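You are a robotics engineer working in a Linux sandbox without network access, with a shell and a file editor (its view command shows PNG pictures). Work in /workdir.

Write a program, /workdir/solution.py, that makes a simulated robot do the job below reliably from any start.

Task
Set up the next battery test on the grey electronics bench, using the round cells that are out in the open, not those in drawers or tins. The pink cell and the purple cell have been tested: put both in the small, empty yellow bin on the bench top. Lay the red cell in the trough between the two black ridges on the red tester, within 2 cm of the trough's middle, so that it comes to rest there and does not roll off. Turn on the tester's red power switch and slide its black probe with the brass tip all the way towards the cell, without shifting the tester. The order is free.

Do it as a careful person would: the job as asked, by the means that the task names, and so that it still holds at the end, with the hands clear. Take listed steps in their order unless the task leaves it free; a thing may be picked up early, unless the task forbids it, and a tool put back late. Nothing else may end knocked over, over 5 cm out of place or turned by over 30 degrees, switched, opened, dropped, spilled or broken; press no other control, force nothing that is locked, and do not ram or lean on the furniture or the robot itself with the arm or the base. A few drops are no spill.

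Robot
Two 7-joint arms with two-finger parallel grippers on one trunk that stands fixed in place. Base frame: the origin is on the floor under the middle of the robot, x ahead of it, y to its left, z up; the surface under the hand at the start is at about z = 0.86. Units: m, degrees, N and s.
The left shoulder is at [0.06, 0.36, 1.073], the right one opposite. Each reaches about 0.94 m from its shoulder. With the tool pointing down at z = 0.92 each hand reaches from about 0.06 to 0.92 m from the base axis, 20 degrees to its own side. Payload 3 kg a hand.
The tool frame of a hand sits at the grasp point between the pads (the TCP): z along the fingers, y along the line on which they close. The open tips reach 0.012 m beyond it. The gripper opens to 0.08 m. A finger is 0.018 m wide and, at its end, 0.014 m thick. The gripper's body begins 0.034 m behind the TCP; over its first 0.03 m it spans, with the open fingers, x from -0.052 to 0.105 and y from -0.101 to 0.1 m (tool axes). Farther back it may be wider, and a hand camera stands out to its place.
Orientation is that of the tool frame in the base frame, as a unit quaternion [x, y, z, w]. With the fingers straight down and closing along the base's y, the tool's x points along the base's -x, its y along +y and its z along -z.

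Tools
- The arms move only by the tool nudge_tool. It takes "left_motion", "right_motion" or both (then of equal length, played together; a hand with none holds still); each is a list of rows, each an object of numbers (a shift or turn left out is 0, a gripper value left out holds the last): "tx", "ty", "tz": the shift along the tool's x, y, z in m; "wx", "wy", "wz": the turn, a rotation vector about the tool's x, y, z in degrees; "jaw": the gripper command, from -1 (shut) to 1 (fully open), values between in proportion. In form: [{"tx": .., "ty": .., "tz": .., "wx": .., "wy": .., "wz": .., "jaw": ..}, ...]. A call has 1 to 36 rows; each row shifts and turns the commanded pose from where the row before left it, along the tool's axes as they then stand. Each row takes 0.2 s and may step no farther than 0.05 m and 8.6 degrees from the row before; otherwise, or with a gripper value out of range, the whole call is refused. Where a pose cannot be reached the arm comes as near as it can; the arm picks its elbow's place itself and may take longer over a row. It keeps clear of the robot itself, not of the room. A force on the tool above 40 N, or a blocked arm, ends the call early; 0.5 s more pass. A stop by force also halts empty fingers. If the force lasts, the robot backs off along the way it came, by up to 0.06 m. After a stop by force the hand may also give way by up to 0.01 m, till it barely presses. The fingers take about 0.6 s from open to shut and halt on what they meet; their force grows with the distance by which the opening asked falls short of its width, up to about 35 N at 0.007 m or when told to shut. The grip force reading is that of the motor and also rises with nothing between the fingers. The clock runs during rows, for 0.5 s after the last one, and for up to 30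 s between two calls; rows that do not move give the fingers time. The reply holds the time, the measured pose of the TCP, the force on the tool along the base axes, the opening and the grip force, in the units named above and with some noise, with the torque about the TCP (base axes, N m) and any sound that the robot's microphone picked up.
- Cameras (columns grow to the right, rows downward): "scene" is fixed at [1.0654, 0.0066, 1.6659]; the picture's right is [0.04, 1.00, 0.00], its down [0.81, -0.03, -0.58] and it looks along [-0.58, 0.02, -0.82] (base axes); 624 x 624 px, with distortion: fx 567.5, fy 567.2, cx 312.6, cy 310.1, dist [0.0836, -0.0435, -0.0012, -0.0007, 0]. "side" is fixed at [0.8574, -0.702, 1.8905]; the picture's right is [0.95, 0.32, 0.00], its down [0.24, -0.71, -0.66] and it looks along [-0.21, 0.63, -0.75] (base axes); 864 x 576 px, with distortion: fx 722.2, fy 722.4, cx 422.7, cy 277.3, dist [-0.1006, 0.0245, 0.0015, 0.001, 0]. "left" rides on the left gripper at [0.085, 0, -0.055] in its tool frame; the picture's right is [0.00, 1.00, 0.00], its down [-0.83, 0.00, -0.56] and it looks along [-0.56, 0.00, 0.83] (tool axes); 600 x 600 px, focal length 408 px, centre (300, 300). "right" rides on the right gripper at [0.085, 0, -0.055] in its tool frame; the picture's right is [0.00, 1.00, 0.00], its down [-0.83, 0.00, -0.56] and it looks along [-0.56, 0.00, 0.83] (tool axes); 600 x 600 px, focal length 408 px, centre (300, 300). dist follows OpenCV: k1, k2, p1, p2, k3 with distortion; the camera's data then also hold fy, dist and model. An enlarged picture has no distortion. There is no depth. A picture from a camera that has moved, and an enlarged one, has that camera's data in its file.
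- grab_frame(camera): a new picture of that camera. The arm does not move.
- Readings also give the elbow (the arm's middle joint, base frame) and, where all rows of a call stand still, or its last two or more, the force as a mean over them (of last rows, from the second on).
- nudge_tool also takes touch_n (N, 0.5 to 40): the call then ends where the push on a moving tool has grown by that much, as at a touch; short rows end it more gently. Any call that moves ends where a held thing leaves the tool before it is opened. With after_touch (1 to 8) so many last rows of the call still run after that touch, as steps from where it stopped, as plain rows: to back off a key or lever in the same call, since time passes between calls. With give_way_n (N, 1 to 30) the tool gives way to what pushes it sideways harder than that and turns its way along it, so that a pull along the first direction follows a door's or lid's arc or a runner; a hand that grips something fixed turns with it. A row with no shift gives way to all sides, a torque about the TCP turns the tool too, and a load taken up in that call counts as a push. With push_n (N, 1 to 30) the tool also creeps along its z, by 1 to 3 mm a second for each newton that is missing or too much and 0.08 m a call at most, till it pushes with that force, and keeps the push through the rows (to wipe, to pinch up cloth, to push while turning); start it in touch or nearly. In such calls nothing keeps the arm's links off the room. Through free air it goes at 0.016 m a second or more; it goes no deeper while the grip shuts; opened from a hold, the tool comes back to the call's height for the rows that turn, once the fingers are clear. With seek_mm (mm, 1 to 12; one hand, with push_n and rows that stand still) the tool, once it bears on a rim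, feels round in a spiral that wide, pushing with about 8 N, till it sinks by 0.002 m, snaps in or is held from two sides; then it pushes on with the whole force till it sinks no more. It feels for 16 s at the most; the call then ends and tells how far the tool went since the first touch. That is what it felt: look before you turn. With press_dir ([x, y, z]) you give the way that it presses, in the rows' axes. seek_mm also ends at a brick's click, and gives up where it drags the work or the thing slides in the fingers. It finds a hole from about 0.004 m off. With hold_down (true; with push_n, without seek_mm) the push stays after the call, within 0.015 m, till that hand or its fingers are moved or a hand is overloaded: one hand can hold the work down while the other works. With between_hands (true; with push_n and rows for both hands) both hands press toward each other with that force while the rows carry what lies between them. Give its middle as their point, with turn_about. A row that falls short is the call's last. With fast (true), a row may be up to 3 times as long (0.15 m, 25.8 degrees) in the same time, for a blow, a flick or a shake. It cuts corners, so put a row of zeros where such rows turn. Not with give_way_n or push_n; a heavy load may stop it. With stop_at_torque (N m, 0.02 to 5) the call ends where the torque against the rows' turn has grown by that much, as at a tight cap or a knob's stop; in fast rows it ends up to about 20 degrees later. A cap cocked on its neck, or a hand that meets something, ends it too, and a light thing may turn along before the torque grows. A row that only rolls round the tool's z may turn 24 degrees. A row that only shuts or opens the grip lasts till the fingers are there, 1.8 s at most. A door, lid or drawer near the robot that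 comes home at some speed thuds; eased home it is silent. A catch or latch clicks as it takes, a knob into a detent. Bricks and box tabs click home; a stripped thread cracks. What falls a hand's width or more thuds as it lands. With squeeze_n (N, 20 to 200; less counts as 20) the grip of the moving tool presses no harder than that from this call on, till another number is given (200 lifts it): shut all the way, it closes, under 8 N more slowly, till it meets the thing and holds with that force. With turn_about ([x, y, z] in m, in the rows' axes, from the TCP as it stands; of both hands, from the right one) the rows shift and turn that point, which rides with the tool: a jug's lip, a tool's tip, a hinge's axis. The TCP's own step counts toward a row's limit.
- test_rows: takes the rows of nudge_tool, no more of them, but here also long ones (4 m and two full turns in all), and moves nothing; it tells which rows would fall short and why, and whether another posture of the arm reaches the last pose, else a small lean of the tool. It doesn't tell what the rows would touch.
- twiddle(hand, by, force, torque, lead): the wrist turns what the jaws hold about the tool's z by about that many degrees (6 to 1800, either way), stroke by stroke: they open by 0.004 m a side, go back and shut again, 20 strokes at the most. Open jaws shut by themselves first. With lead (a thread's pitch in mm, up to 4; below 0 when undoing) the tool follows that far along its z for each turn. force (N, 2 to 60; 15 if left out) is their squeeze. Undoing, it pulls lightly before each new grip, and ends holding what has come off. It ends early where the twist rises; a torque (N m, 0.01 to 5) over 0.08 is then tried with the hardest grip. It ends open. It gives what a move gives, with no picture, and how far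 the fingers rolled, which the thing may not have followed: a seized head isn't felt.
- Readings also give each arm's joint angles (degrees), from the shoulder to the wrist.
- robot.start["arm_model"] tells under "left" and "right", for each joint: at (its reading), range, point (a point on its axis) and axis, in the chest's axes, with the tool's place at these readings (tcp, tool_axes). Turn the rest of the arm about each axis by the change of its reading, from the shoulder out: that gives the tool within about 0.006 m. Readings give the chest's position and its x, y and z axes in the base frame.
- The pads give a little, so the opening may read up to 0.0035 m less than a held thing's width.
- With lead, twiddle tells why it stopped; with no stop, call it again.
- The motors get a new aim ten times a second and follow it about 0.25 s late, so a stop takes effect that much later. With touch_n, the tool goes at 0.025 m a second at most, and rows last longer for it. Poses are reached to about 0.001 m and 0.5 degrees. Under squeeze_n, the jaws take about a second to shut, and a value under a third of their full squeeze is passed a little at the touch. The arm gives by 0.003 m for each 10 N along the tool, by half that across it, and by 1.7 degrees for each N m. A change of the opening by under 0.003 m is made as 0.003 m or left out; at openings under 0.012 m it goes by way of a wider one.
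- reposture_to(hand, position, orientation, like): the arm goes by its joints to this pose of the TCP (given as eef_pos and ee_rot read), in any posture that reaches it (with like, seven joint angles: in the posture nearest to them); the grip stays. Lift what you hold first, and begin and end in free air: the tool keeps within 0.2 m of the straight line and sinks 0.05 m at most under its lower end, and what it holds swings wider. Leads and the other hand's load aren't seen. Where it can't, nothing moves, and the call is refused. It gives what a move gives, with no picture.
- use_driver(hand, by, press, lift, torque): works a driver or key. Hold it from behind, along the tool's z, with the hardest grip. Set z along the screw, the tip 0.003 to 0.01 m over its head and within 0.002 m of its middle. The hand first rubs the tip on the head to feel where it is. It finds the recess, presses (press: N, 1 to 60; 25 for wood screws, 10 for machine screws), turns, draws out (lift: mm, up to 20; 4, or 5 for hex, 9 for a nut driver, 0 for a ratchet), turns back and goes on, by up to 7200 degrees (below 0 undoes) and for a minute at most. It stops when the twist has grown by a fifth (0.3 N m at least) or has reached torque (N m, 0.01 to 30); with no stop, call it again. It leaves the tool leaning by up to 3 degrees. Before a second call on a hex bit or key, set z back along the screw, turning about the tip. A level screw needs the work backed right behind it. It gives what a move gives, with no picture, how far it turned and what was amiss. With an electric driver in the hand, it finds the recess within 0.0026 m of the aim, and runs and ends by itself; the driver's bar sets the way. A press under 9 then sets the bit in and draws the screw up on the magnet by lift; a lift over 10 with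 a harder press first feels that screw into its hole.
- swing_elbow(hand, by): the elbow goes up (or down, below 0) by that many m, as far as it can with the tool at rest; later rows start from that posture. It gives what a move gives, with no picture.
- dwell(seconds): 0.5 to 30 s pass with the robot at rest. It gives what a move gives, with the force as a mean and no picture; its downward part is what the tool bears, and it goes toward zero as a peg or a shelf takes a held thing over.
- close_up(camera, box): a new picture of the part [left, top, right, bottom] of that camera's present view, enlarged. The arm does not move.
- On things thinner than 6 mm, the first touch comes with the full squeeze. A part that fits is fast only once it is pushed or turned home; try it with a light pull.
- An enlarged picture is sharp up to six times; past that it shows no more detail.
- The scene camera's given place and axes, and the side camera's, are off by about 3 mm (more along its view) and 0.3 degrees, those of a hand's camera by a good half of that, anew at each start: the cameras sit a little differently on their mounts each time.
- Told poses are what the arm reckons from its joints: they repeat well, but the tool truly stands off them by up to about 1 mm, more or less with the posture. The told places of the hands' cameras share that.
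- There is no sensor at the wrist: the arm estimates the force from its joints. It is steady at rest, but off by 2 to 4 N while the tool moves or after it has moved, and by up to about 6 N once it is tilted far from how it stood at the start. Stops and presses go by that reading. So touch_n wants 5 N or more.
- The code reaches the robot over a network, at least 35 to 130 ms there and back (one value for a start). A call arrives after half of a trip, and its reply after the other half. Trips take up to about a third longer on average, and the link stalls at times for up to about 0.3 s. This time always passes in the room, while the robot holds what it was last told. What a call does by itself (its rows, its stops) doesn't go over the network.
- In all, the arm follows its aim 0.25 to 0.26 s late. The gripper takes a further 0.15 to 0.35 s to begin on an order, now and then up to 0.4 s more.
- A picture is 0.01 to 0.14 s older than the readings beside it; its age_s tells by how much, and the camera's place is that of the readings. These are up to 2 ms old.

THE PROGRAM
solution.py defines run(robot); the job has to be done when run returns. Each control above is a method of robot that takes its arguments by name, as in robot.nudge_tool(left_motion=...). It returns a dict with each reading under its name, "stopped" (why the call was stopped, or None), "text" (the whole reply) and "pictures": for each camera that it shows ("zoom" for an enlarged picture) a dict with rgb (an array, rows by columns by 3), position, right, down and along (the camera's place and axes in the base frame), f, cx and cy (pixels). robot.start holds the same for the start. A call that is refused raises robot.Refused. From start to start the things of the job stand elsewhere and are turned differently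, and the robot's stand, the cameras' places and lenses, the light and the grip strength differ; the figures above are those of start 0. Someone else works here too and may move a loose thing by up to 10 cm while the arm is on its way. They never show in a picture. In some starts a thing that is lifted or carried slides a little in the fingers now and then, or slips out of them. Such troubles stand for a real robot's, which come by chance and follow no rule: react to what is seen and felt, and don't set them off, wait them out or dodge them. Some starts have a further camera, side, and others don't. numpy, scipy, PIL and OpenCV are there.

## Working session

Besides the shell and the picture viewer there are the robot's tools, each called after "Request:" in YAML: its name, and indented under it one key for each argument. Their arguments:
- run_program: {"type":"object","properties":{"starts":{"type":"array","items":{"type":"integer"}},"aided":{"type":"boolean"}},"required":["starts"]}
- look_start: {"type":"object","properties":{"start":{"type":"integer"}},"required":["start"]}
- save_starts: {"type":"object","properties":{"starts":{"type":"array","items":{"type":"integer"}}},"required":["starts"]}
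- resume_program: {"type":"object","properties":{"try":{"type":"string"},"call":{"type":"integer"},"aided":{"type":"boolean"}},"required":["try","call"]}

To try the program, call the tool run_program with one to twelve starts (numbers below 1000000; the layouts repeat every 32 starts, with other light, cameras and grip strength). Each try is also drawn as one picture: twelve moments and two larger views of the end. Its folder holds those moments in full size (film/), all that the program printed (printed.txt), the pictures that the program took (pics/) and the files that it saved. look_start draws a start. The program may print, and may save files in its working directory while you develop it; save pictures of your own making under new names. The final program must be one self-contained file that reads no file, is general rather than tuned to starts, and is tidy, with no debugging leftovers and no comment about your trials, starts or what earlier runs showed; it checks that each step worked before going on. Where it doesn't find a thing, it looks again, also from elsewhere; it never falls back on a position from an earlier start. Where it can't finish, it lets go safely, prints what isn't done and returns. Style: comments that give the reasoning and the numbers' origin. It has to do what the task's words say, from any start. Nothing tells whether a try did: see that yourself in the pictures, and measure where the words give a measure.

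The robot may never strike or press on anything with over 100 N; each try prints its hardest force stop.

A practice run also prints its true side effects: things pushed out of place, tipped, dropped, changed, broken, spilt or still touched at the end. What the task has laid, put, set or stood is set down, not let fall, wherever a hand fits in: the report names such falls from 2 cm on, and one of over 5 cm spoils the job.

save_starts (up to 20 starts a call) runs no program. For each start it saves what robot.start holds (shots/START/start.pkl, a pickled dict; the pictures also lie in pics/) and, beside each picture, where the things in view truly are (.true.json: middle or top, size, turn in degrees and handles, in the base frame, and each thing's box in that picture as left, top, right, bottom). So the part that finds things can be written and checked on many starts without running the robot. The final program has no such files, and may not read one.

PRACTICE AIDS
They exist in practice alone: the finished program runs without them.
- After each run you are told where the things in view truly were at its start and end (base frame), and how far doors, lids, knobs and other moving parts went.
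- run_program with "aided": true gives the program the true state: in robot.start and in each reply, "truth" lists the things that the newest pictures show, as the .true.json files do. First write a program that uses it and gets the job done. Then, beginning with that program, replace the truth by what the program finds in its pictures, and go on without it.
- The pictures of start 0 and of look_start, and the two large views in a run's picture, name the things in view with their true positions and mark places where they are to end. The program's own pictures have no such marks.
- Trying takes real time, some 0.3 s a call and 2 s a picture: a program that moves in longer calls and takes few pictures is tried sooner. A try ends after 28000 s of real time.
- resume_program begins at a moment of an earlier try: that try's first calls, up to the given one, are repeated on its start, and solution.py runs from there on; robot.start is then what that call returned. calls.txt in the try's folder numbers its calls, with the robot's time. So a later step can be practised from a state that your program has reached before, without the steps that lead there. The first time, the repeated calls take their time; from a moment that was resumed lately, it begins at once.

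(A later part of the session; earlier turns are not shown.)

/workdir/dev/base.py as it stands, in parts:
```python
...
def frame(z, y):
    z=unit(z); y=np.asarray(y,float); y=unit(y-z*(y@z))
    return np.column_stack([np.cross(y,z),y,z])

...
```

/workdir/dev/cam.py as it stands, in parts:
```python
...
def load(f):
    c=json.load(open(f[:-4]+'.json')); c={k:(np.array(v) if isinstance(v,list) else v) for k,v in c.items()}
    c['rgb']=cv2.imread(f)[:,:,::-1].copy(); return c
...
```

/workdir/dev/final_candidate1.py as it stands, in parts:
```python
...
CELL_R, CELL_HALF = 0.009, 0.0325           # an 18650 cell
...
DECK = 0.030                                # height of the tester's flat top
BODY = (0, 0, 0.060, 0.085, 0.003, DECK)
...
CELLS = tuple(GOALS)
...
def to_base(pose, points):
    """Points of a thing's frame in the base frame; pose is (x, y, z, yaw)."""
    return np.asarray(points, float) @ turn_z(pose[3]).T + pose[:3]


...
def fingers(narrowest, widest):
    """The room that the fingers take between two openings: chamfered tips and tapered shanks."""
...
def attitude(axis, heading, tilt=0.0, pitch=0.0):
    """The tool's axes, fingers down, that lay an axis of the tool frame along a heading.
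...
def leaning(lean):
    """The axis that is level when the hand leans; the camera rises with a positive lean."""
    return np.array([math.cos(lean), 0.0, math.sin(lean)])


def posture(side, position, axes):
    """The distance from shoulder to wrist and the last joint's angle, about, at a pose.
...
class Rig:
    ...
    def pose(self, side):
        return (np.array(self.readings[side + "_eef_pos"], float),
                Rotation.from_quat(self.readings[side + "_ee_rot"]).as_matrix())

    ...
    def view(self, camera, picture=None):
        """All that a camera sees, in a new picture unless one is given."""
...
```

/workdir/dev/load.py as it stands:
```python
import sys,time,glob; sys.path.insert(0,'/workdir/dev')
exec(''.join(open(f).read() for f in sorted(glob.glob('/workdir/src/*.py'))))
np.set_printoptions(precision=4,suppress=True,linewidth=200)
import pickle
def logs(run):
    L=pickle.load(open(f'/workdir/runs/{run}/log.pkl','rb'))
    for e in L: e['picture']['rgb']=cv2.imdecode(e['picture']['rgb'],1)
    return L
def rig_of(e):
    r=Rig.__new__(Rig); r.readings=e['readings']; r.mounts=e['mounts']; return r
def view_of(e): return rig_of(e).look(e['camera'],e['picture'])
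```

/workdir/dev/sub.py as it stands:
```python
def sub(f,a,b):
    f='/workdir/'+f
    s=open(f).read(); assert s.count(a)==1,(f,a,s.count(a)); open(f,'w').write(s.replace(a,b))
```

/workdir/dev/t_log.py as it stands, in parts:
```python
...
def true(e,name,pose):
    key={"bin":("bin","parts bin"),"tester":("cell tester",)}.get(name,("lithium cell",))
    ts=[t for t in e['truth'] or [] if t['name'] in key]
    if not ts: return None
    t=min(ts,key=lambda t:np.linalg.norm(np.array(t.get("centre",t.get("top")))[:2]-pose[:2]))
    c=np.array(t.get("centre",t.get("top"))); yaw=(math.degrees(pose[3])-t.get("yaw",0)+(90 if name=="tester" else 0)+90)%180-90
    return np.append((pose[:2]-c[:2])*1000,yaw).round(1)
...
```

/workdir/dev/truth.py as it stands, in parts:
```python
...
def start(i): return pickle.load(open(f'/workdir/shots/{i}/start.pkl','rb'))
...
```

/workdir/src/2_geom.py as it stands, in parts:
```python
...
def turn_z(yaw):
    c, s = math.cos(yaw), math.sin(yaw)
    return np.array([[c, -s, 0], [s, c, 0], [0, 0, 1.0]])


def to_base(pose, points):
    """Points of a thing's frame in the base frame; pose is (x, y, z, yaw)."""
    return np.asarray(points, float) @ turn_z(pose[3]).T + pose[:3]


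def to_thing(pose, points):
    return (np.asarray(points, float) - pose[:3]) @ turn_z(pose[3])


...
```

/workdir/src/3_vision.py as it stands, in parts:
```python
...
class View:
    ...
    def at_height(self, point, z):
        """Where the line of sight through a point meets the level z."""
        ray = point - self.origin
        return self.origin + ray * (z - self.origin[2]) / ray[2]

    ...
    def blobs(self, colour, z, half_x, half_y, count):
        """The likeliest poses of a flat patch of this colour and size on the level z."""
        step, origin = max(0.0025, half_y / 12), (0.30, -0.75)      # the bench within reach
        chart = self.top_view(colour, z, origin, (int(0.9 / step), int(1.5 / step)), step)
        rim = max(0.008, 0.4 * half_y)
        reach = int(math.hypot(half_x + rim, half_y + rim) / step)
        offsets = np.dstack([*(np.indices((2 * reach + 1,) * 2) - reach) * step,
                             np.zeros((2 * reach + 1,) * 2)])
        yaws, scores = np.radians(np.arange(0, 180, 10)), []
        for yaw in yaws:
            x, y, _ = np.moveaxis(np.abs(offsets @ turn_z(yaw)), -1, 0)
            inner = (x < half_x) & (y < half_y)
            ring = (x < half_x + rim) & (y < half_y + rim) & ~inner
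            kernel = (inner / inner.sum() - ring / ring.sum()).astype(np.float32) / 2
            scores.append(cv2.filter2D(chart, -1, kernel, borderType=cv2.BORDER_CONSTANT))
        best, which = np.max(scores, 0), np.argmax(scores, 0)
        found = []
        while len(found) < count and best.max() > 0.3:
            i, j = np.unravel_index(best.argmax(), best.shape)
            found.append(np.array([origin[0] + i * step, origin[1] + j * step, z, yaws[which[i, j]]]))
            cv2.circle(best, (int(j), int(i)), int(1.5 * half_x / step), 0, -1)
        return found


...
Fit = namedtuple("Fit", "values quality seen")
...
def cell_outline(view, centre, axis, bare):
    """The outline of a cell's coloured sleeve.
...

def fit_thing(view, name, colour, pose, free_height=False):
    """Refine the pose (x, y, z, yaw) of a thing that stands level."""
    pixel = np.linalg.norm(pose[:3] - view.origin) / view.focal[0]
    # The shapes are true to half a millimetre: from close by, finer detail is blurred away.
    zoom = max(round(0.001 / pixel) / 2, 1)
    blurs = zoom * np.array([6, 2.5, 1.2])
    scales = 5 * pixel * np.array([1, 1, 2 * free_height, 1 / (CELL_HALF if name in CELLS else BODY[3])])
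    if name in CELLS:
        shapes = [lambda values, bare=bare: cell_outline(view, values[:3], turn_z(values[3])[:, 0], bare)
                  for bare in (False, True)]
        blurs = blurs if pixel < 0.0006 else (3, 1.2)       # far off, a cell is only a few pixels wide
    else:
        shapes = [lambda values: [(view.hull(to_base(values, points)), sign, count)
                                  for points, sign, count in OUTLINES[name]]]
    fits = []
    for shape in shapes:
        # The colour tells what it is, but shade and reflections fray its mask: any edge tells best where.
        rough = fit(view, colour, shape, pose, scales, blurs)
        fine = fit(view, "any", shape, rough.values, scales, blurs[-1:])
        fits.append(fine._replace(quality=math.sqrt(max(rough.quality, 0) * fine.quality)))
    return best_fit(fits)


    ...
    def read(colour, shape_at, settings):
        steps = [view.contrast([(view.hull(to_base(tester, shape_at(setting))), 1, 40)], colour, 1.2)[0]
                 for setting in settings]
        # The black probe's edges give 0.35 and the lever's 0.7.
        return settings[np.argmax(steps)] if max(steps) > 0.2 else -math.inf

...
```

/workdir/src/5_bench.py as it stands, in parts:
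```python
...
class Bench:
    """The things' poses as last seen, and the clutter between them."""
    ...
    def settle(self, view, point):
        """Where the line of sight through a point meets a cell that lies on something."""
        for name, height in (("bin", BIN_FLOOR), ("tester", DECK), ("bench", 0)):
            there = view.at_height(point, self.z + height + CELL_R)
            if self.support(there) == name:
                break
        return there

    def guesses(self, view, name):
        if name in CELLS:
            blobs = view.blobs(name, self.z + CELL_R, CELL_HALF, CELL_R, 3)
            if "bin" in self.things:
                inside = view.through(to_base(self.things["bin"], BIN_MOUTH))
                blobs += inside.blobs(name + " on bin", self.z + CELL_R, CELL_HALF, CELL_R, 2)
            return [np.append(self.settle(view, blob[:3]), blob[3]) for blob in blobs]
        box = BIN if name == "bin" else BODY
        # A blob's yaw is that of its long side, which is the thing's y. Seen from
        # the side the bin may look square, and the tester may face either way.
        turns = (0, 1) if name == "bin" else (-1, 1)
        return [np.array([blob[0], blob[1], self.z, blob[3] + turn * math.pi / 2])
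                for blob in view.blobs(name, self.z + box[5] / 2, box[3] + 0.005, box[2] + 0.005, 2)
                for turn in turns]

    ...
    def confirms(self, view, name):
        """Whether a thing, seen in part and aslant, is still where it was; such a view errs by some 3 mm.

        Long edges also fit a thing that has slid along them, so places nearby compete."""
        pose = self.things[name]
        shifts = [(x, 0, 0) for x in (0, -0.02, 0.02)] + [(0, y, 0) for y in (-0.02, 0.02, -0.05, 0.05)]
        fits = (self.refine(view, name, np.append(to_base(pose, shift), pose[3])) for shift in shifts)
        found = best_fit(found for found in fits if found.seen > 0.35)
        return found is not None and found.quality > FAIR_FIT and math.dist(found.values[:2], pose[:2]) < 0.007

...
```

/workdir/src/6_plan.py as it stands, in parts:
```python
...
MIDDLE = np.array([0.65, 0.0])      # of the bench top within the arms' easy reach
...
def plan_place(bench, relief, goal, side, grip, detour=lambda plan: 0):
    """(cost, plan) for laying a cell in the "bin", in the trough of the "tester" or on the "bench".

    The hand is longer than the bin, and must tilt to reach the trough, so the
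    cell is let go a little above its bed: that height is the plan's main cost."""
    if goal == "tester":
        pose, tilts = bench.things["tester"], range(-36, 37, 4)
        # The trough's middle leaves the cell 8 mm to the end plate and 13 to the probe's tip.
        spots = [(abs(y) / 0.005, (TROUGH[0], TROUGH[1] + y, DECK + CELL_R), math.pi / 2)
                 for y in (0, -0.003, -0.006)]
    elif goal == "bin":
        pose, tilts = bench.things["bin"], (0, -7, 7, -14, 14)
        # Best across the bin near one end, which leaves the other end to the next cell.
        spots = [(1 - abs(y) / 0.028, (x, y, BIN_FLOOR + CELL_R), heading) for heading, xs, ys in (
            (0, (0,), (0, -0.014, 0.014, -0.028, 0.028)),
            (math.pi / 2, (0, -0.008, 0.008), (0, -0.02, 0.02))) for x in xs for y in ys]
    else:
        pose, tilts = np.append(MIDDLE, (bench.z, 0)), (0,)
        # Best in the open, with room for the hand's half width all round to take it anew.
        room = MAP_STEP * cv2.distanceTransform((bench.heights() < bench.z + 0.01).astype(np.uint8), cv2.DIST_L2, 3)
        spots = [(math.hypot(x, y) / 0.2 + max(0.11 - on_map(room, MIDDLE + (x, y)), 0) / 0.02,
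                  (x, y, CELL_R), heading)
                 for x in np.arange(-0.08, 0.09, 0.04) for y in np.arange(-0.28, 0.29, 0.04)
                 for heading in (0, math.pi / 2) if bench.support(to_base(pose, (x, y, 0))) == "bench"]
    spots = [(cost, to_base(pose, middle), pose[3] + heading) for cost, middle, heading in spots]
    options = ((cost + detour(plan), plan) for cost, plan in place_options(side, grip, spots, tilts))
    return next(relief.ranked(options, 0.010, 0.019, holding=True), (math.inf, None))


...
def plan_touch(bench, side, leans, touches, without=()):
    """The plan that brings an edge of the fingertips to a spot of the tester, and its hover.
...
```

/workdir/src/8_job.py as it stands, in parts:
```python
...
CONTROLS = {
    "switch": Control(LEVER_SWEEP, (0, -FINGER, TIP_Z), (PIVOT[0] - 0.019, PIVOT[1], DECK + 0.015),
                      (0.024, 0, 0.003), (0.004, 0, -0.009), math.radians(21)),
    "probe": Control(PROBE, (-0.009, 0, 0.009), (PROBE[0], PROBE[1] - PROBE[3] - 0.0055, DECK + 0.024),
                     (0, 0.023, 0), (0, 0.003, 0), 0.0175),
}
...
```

```bash
cd /workdir && cat > dev/layouts.py <<'E'
import json,glob,pickle,math,numpy as np
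def raw(i):
    th={}
    for f in glob.glob(f'/workdir/shots/{i}/pics/*.true.json'):
        for t in json.load(open(f))['things']:
            th[(t['name'],tuple(t.get('centre',t.get('top',[0]))))]=t
    return list(th.values())
if __name__=='__main__':
  for i in range(32):
    th=raw(i)
    tr=[t for t in th if t['name']=='tester trough'][0]
    b=[t for t in th if t['name']=='bin'][0]
    cells=[t for t in th if t['name']=='lithium cell' and t['centre'][1]-tr['top'][1]<0.35]
    print(i,'tester',np.round(np.array(tr['top'][:2])-(0.025,0.003),3),tr['yaw'],'bin',b['top'][:2],b['yaw'],[(*t['centre'],t['yaw'],t['tilt']) for t in cells])
E
python3 dev/layouts.py; python3 - <<'E'
import cv2,numpy as np
fs=['runs/018_start26/pics/006_right.png','runs/018_start26/pics/072_right.png','runs/018_start26/pics/000_side.png']
ims=[cv2.imread(f) for f in fs]
ims=[cv2.resize(i,(int(i.shape[1]*600/i.shape[0]),600)) for i in ims]
cv2.imwrite('/tmp/a.png',np.hstack(ims))
E
```

```text
0 tester [ 0.81 -0.03] -90.0 bin [0.577, -0.082] 0.0 [(0.695, 0.048, 0.869, 116.0, 154), (0.544, 0.144, 0.869, 101.0, 0), (0.56, 0.05, 0.869, -90.0, 0)]
1 tester [ 0.86 -0.08] -90.0 bin [0.59, -0.15] -180.0 [(0.724, 0.046, 0.869, 28.0, 0), (0.61, 0.1, 0.869, -180.0, 0), (0.62, -0.018, 0.869, -90.0, 0)]
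2 tester [ 0.81 -0.03] -90.0 bin [0.623, -0.089] 1.0 [(0.701, 0.116, 0.869, 1.0, 0), (0.558, 0.133, 0.869, 147.0, 0), (0.56, 0.05, 0.869, -90.0, 0)]
3 tester [ 0.81 -0.03] -90.0 bin [0.54, -0.1] -180.0 [(0.697, 0.101, 0.869, 152.0, 0), (0.557, 0.123, 0.869, -13.0, 0), (0.556, 0.039, 0.869, -90.0, 0)]
4 tester [ 0.81 -0.03] -90.0 bin [0.618, -0.062] -90.0 [(0.695, 0.048, 0.869, 116.0, 154), (0.56, 0.15, 0.869, 180.0, 0), (0.56, 0.05, 0.869, -90.0, 0)]
5 tester [ 0.81 -0.03] -90.0 bin [0.623, -0.053] 86.0 [(0.676, 0.105, 0.869, 31.0, 0), (0.56, 0.15, 0.869, 180.0, 0), (0.56, 0.05, 0.869, -90.0, 0)]
6 tester [ 0.81 -0.03] -90.0 bin [0.58, -0.062] -93.0 [(0.719, 0.095, 0.869, -21.0, 180), (0.572, 0.161, 0.869, -36.0, 0), (0.56, 0.05, 0.869, -90.0, 0)]
7 tester [ 0.81 -0.03] -90.0 bin [0.621, -0.097] 70.0 [(0.717, 0.071, 0.869, 150.0, 85), (0.571, 0.162, 0.869, -20.0, 0), (0.56, 0.05, 0.869, -90.0, 0)]
8 tester [0.81 0.07] -90.0 bin [0.54, 0.0] 180.0 [(0.69, 0.204, 0.869, 166.0, 0), (0.56, 0.25, 0.869, 180.0, 0), (0.54, 0.131, 0.869, -90.0, 0)]
9 tester [0.81 0.02] -90.0 bin [0.546, -0.026] -100.0 [(0.695, 0.098, 0.869, 116.0, 154), (0.58, 0.17, 0.869, -168.0, 0), (0.56, 0.1, 0.869, -90.0, 0)]
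10 tester [ 0.81 -0.03] -90.0 bin [0.551, -0.089] 92.0 [(0.681, 0.086, 0.869, 23.0, 108), (0.56, 0.131, 0.869, 79.0, 0), (0.571, 0.047, 0.869, -90.0, 0)]
11 tester [ 0.81 -0.03] -90.0 bin [0.592, -0.074] -94.0 [(0.61, 0.116, 0.869, 99.0, 126), (0.56, 0.15, 0.869, 180.0, 0), (0.554, 0.038, 0.869, -90.0, 0)]
12 tester [ 0.81 -0.03] -90.0 bin [0.636, -0.097] 92.0 [(0.67, 0.104, 0.871, -74.0, 4), (0.557, 0.107, 0.869, -168.0, 0), (0.556, 0.037, 0.869, -90.0, 0)]
13 tester [ 0.81 -0.03] -90.0 bin [0.613, -0.086] 120.0 [(0.658, 0.157, 0.869, 159.0, 57), (0.549, 0.14, 0.869, -54.0, 0), (0.56, 0.05, 0.869, -90.0, 0)]
14 tester [ 0.81 -0.03] -90.0 bin [0.564, -0.096] 65.0 [(0.638, 0.105, 0.869, 34.0, 180), (0.545, 0.143, 0.869, -1.0, 0), (0.56, 0.05, 0.869, -90.0, 0)]
15 tester [0.81 0.02] -90.0 bin [0.559, -0.038] -59.0 [(0.684, 0.209, 0.871, -124.0, 4), (0.56, 0.2, 0.869, 180.0, 0), (0.563, 0.109, 0.869, -90.0, 0)]
16 tester [ 0.81 -0.03] -90.0 bin [0.576, -0.1] -74.0 [(0.719, 0.072, 0.869, 48.0, 65), (0.56, 0.15, 0.869, 180.0, 0), (0.56, 0.05, 0.869, -90.0, 0)]
17 tester [ 0.81 -0.03] -90.0 bin [0.643, -0.066] -104.0 [(0.695, 0.048, 0.869, 116.0, 154), (0.559, 0.124, 0.869, 36.0, 0), (0.576, 0.051, 0.869, -90.0, 0)]
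18 tester [ 0.86 -0.03] -90.0 bin [0.622, -0.089] -116.0 [(0.745, 0.048, 0.869, 116.0, 154), (0.593, 0.145, 0.869, 134.0, 0), (0.61, 0.05, 0.869, -90.0, 0)]
19 tester [ 0.81 -0.03] -90.0 bin [0.54, -0.1] 180.0 [(0.695, 0.048, 0.869, 116.0, 154), (0.572, 0.141, 0.869, 9.0, 0), (0.572, 0.047, 0.869, -90.0, 0)]
20 tester [0.86 0.02] -90.0 bin [0.59, -0.05] -180.0 [(0.749, 0.153, 0.869, 142.0, 30), (0.604, 0.198, 0.869, 71.0, 0), (0.614, 0.092, 0.869, -90.0, 0)]
21 tester [ 0.81 -0.03] -90.0 bin [0.54, -0.1] 180.0 [(0.694, 0.1, 0.869, -148.0, 0), (0.56, 0.151, 0.869, 32.0, 0), (0.575, 0.04, 0.869, -90.0, 0)]
22 tester [0.81 0.02] -90.0 bin [0.54, -0.05] -180.0 [(0.695, 0.098, 0.869, 116.0, 154), (0.541, 0.193, 0.869, 115.0, 0), (0.56, 0.1, 0.869, -90.0, 0)]
23 tester [0.81 0.02] -90.0 bin [0.663, 0.026] 14.0 [(0.669, 0.135, 0.892, -91.0, 123), (0.56, 0.2, 0.869, 180.0, 0), (0.56, 0.1, 0.869, -90.0, 0)]
24 tester [ 0.81 -0.03] -90.0 bin [0.66, -0.078] 18.0 [(0.683, 0.058, 0.869, -77.0, 180), (0.55, 0.12, 0.869, -167.0, 0), (0.56, 0.05, 0.869, -90.0, 0)]
25 tester [ 0.81 -0.03] -90.0 bin [0.581, -0.091] 91.0 [(0.695, 0.048, 0.869, 116.0, 154), (0.56, 0.15, 0.869, 180.0, 0), (0.56, 0.05, 0.869, -90.0, 0)]
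26 tester [ 0.91 -0.13] -90.0 bin [0.674, -0.203] 86.0 [(0.804, -0.005, 0.869, -176.0, 0), (0.66, 0.05, 0.869, -180.0, 0), (0.675, -0.068, 0.869, -90.0, 0)]
27 tester [ 0.81 -0.13] -90.0 bin [0.652, -0.177] -27.0 [(0.718, -0.054, 0.869, 60.0, 52), (0.551, 0.016, 0.869, 177.0, 0), (0.541, -0.054, 0.869, -90.0, 0)]
28 tester [ 0.81 -0.03] -90.0 bin [0.548, -0.082] -7.0 [(0.581, 0.05, 0.869, -71.0, 90), (0.552, 0.117, 0.869, 170.0, 0), (0.556, 0.049, 0.869, -82.0, 0)]
29 tester [ 0.86 -0.08] -90.0 bin [0.585, -0.126] -2.0 [(0.694, 0.04, 0.869, 126.0, 161), (0.61, 0.1, 0.869, -180.0, 0), (0.619, 0.015, 0.869, -90.0, 0)]
30 tester [ 0.86 -0.03] -90.0 bin [0.632, -0.07] -76.0 [(0.745, 0.048, 0.869, 116.0, 154), (0.599, 0.162, 0.869, -156.0, 0), (0.61, 0.05, 0.869, -90.0, 0)]
31 tester [ 0.81 -0.08] -90.0 bin [0.54, -0.15] -180.0 [(0.666, 0.029, 0.869, -45.0, 176), (0.542, 0.07, 0.869, -155.0, 0), (0.56, 0.0, 0.869, -90.0, 0)]
```

View /tmp/a.png

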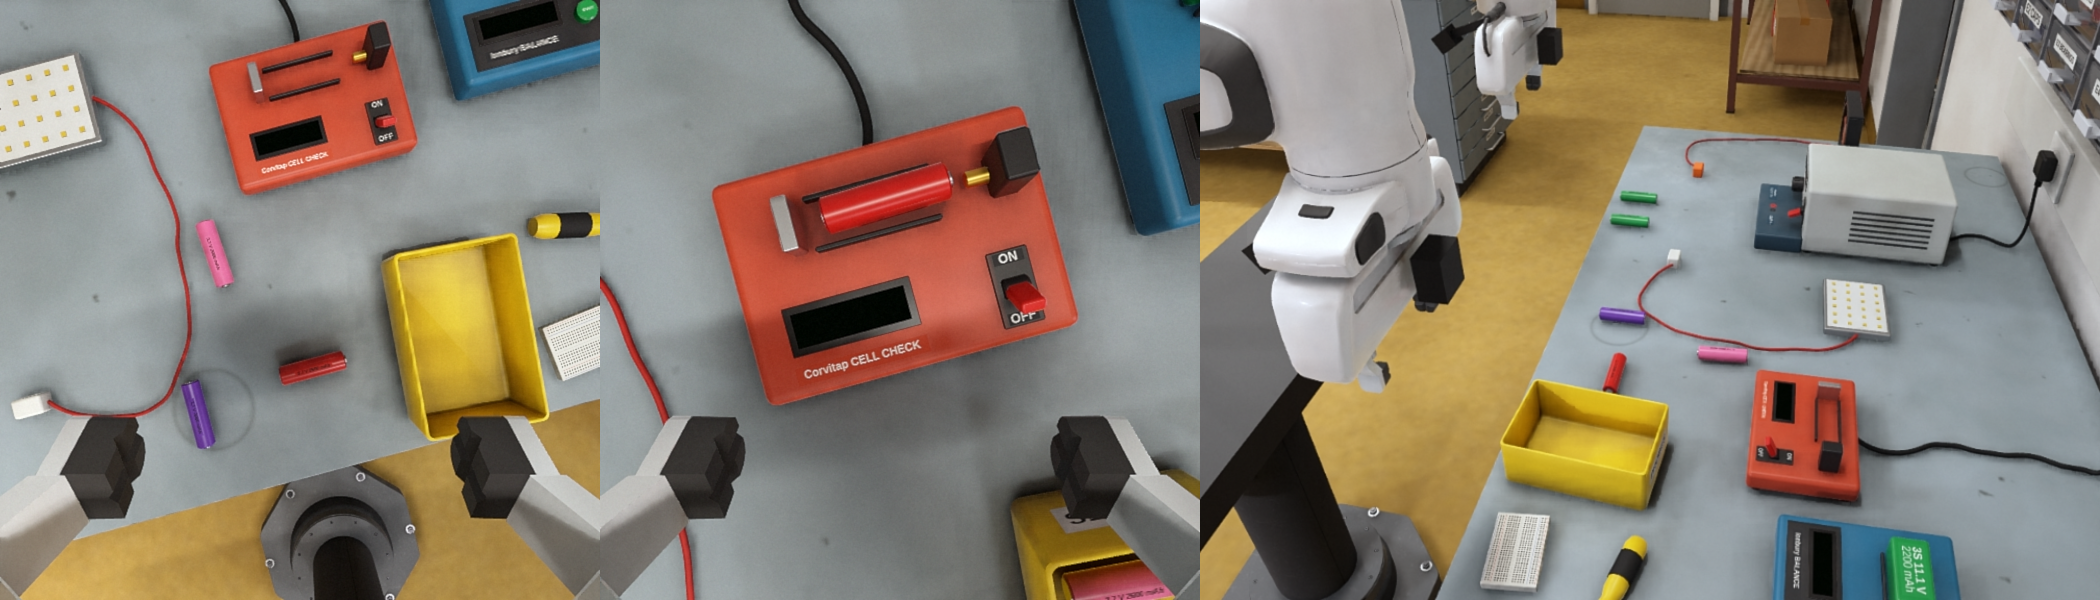

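```bash
cd /workdir && cat dev/t_hold.py dev/resume_tail.py dev/sub.py; cat > dev/t_reach.py <<'E'
exec(open('/workdir/dev/load.py').read())
import layouts
def bench_of(i, placed=True):
    th=layouts.raw(i)
    tr=[t for t in th if t['name']=='tester trough'][0]['top']
    b=[t for t in th if t['name']=='bin'][0]
    B=Bench(things={'tester':np.array([tr[0]-0.025,tr[1]-0.003,0.86,0]),'bin':np.array([*b['top'][:2],0.86,math.radians(b['yaw'])])})
    if placed: B.things['red']=np.array([tr[0],tr[1],0.899,math.pi/2])
    return B
if __name__=='__main__':
  B=bench_of(26); T=B.things['tester']
  for spot in ((-0.008,0.025),(-0.048,0.0),(-0.048,0.015),(-0.048,0.03),(-0.048,0.045),(-0.048,0.06)):
    res=[]
    for head,lean,tilt,op in itertools.product(range(90,181,15),range(20,61,5),range(-10,41,10),(0,0.04,0.08)):
        axes=attitude(leaning(math.radians(-lean)),math.radians(head),-math.radians(tilt))
        edge=min(np.vstack(fingers(op,op)),key=lambda c:c@axes[2])
        p=to_base(T,(*spot,DECK))-axes@edge
        r,roll=posture('left',p,axes)
        res.append((round(r,3),round(roll),head,lean,tilt,op,round(math.degrees(math.acos(-axes[2,2])))))
    res.sort()
    print(spot,res[:2],[r for r in res if r[-1]<=45][:2],[r for r in res if r[-1]<=40][:1])
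  for n in ('switch','probe'):
    c=CONTROLS[n]
    plan,_=plan_touch(B,'right',(20,14,26),[(0,c.spot,0,c.edge)],[c.part])
    print(n,plan.position,plan.axes[:,2],posture(*plan[:3]),posture('right',plan.position+c.stroke,plan.axes))
E
python3 dev/t_reach.py; python3 - <<'E'
import pickle
s=pickle.load(open('/workdir/shots/26/start.pkl','rb'))
import pprint; pprint.pprint(s['arm_model']['left'],width=200)
E
```

```text
exec(open('/workdir/dev/load.py').read())
from scipy.spatial import cKDTree
for run in sys.argv[1:]:
    L=logs(run); e=L[-1]
    b=Bench(things=e['things']); 
    vs=[view_of(x) for x in L if 'survey' in x['why'] and x['camera'] in SIDES and not x['held']]
    b.chart_clutter(vs[-2:])
    t0=time.time(); plan,hover=plan_hold(b); dt=time.time()-t0
    t=b.things['tester']; tips=np.vstack(fingers(plan.opening,plan.opening))@plan.axes.T+plan.position
    low=to_thing(t,tips[tips[:,2].argmin()])
    z=plan.axes[:,2]
    full=lambda pl: np.vstack([surface(p) for p in HAND+fingers(pl.opening,pl.opening)])@pl.axes.T+pl.position
    T=cKDTree(full(plan)); ds=[]
    for n,c in CONTROLS.items():
        p,h=plan_touch(b,"right",(20,14,26),[(0,c.spot,0,c.edge)],[c.part])
        for q in (p,h,p._replace(position=p.position+c.stroke+c.press)): ds.append(T.query(full(q))[0].min())
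    print(run,t[:2].round(2),'low',(low*1000).round(0),'op',plan.opening,'z',z.round(2),'reach %.3f'%posture(*plan[:3])[0],'gap',(np.array(ds)*1000).round(),'%.1fs'%dt)


_run1 = run
def run(robot):
    class R:
        Refused, nudge_tool, grab_frame = robot.Refused, staticmethod(robot.nudge_tool), staticmethod(robot.grab_frame)
    start = dict(robot.nudge_tool(left_motion=[{"jaw": 1}], right_motion=[{"jaw": 1}]))
    start["pictures"] = {c: robot.grab_frame(camera=c)["pictures"][c] for c in ("scene", "left", "right")}
    R.start = start
    _run1(R)
def sub(f,a,b):
    f='/workdir/'+f
    s=open(f).read(); assert s.count(a)==1,(f,a,s.count(a)); open(f,'w').write(s.replace(a,b))
(-0.008, 0.025) [(np.float64(0.727), 56, 180, 60, 0, 0.08, 60), (np.float64(0.73), 50, 180, 55, 0, 0.08, 55)] [(np.float64(0.738), 41, 180, 45, 0, 0.08, 45), (np.float64(0.744), 18, 165, 45, 0, 0.08, 45)] [(np.float64(0.746), 38, 180, 40, 0, 0.08, 40)]
(-0.048, 0.0) [(np.float64(0.705), 60, 180, 60, 0, 0.08, 60), (np.float64(0.708), 54, 180, 55, 0, 0.08, 55)] [(np.float64(0.716), 44, 180, 45, 0, 0.08, 45), (np.float64(0.72), 22, 165, 45, 0, 0.08, 45)] [(np.float64(0.724), 41, 180, 40, 0, 0.08, 40)]
(-0.048, 0.015) [(np.float64(0.697), 59, 180, 60, 0, 0.08, 60), (np.float64(0.701), -52, 120, 60, -10, 0.08, 61)] [(np.float64(0.708), 43, 180, 45, 0, 0.08, 45), (np.float64(0.713), 21, 165, 45, 0, 0.08, 45)] [(np.float64(0.716), 40, 180, 40, 0, 0.08, 40)]
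(-0.048, 0.03) [(np.float64(0.69), 58, 180, 60, 0, 0.08, 60), (np.float64(0.693), 52, 180, 55, 0, 0.08, 55)] [(np.float64(0.701), 42, 180, 45, 0, 0.08, 45), (np.float64(0.706), 20, 165, 45, 0, 0.08, 45)] [(np.float64(0.708), 39, 180, 40, 0, 0.08, 40)]
(-0.048, 0.045) [(np.float64(0.683), 57, 180, 60, 0, 0.08, 60), (np.float64(0.686), 51, 180, 55, 0, 0.08, 55)] [(np.float64(0.694), 41, 180, 45, 0, 0.08, 45), (np.float64(0.699), 18, 165, 45, 0, 0.08, 45)] [(np.float64(0.701), 38, 180, 40, 0, 0.08, 40)]
(-0.048, 0.06) [(np.float64(0.676), 56, 180, 60, 0, 0.08, 60), (np.float64(0.679), 50, 180, 55, 0, 0.08, 55)] [(np.float64(0.687), 40, 180, 45, 0, 0.08, 45), (np.float64(0.693), 17, 165, 45, 0, 0.08, 45)] [(np.float64(0.694), 37, 180, 40, 0, 0.08, 40)]
switch [ 0.8431 -0.1891  0.9141] [ 0.1308  0.342  -0.9305] (np.float64(0.676231386485606), -84.72804603648385) (np.float64(0.7000911264490743), -84.90037682220151)
probe [ 0.9321 -0.2157  0.9186] [ 0.498   0.342  -0.7969] (np.float64(0.6988193905877454), -95.84190486668601) (np.float64(0.7018421877543727), -93.97327666516094)
{'at': [21.97, -7.33, 5.5, 114.34, 0.74, 72.98, 27.19],
 'axis': [[0.0, 0.0, -1.0], [0.374, 0.9274, 0.0], [0.1183, -0.0477, -0.9918], [0.4605, 0.8876, 0.0122], [-0.8503, 0.4372, 0.293], [0.4572, 0.8894, -0.0001], [0.0004, 0.0, 1.0]],
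 'point': [[0.06, 0.36, 0.0], [0.06, 0.36, 0.0], [0.0226, 0.3751, 0.3134], [0.0952, 0.3373, 0.3239], [0.4427, 0.1574, 0.2903], [0.4427, 0.1574, 0.2903], [0.5209, 0.1172, 0.1832]],
 'range': [[-164.0, 164.0], [-99.0, 99.0], [-164.0, 164.0], [6.0, 174.0], [-164.0, 164.0], [-33.0, 179.0], [-209.0, 119.0]],
 'slides': [False, False, False, False, False, False, False],
 'tcp': [0.5209, 0.1172, 0.0832],
 'tool_axes': [[-1.0, 0.0002, 0.0004], [0.0002, 1.0, 0.0], [-0.0004, 0.0, -1.0]]}
```

```bash
cd /workdir && cp -r src dev/src_018 && python3 - <<'E'
exec(open('dev/sub.py').read())
sub('src/2_geom.py','''def to_base(pose, points):
    """Points of a thing's frame in the base frame; pose is (x, y, z, yaw)."""
    return np.asarray(points, float) @ turn_z(pose[3]).T + pose[:3]


def to_thing(pose, points):
    return (np.asarray(points, float) - pose[:3]) @ turn_z(pose[3])
''','''def frame(pose):
    """A thing's axes. Its pose is (x, y, z, yaw, slope); only a cell that leans on something has a slope."""
    c, s = math.cos(pose[4]), math.sin(pose[4])
    return turn_z(pose[3]) @ np.array([[c, 0, -s], [0, 1, 0], [s, 0, c]])


def to_base(pose, points):
    return np.asarray(points, float) @ frame(pose).T + pose[:3]


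def to_thing(pose, points):
    return (np.asarray(points, float) - pose[:3]) @ frame(pose)


def stance(slope):
    """The height of a cell's middle over what its lower end rests on."""
    return CELL_HALF * abs(math.sin(slope)) + CELL_R * abs(math.cos(slope))
''')
sub('src/3_vision.py','z, yaws[which[i, j]]]))','z, yaws[which[i, j]], 0]))')
sub('src/3_vision.py','''def fit_thing(view, name, colour, pose, free_height=False):
    """Refine the pose (x, y, z, yaw) of a thing that stands level."""
''','''def turned(view, pose, yaw, slope):
    """A thing that is seen at a pose, turned otherwise: its middle stays on the line of sight."""
    return np.append(view.at_height(pose[:3], pose[2] + stance(slope) - stance(pose[4])), (yaw, slope))


def fit_thing(view, name, colour, pose, free_height=False):
    """Refine the pose of a thing; one that is level stays so."""
    def pose_at(values):
        return turned(view, np.append(values[:4], pose[4]), *values[3:]) if pose[4] else values

''')
sub('src/3_vision.py','''    scales = 5 * pixel * np.array([1, 1, 2 * free_height, 1 / (CELL_HALF if name in CELLS else BODY[3])])
    if name in CELLS:
        shapes = [lambda values, bare=bare: cell_outline(view, values[:3], turn_z(values[3])[:, 0], bare)
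''','''    arm = CELL_HALF if name in CELLS else BODY[3]
    scales = 5 * pixel * np.array([1, 1, 2 * free_height, 1 / arm, bool(pose[4]) / arm])
    if name in CELLS:
        shapes = [lambda values, bare=bare: cell_outline(view, pose_at(values)[:3], frame(values)[:, 0], bare)
''')
sub('src/3_vision.py','fits.append(fine._replace(quality=math.sqrt(max(rough.quality, 0) * fine.quality)))','fits.append(Fit(pose_at(fine.values), math.sqrt(max(rough.quality, 0) * fine.quality), fine.seen))')
sub('src/5_bench.py','np.append(self.settle(view, blob[:3]), blob[3]) for','np.append(self.settle(view, blob[:3]), blob[3:]) for')
sub('src/5_bench.py','blob[3] + turn * math.pi / 2])','blob[3] + turn * math.pi / 2, 0])')
sub('src/5_bench.py','np.append(to_base(pose, shift), pose[3]))','np.append(to_base(pose, shift), pose[3:]))')
sub('src/6_plan.py','np.append(MIDDLE, (bench.z, 0))','np.append(MIDDLE, (bench.z, 0, 0))')
E
cat runs/018_start23/pics/007_left.json; ls runs/*/log.pkl | wc -l; ls -d runs/* | tr '\n' ' '; cat dev/t_q2.py | head -30
```

```text
{"position": [0.6484, 0.0876, 1.2593], "right": [0.5034, -0.864, -0.0004], "down": [-0.864, -0.5034, 0.0001], "along": [-0.0003, 0.0002, -1.0], "f": 408.3, "cx": 300.0, "cy": 300.0, "age_s": 0.036}49
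runs/002_start0 runs/003_start0 runs/004_start0 runs/004_start2 runs/005_start0 runs/005_start18 runs/006_start0 runs/007_start0 runs/007_start1 runs/007_start12 runs/007_start17 runs/008_start12 runs/008_start18 runs/008_start3 runs/008_start5 runs/009_start10 runs/009_start11 runs/009_start2 runs/009_start4 runs/009_start6 runs/009_start7 runs/009_start8 runs/009_start9 runs/010_start1000 runs/010_start13 runs/010_start14 runs/010_start15 runs/010_start16 runs/010_start19 runs/010_start41 runs/010_start9 runs/011_start1 runs/011_start13 runs/011_start18 runs/011_start9 runs/012_start106 runs/012_start139 runs/012_start270 runs/012_start35 runs/012_start38 runs/012_start5007 runs/012_start70 runs/012_start77777 runs/013_start17 runs/013_start2 runs/013_start7 runs/014_start17 runs/014_start7 runs/015_start0 runs/015_start12 runs/015_start3 runs/015_start5 runs/016_start3 runs/017_start43 runs/017_start44 runs/017_start47 runs/017_start50 runs/018_start20 runs/018_start21 runs/018_start22 runs/018_start23 runs/018_start24 runs/018_start25 runs/018_start26 runs/018_start27 runs/018_start28 runs/018_start29 runs/018_start30 runs/018_start31 import pickle,sys,numpy as np,collections
np.set_printoptions(precision=2,suppress=True,linewidth=200)
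G=collections.defaultdict(list)
for f in sys.argv[1:]:
    for o in pickle.load(open(f,'rb')): G[(o[3],o[0],o[1],o[2])].append(o)
for k in sorted(G):
    L=sorted(G[k],key=lambda o:o[4]*(1 if k[0]=='right' else -1)); d=np.array([o[6] for o in L])
    print(*k,len(L),' '.join(f"{o[4]:.2f}({o[7][9:]}#{o[8]})" for o in L[:3]), f"med {np.median([o[4] for o in L]):.2f}", f"maxerr {np.abs(d).max(0)}" if k[0]=='right' else '')
```

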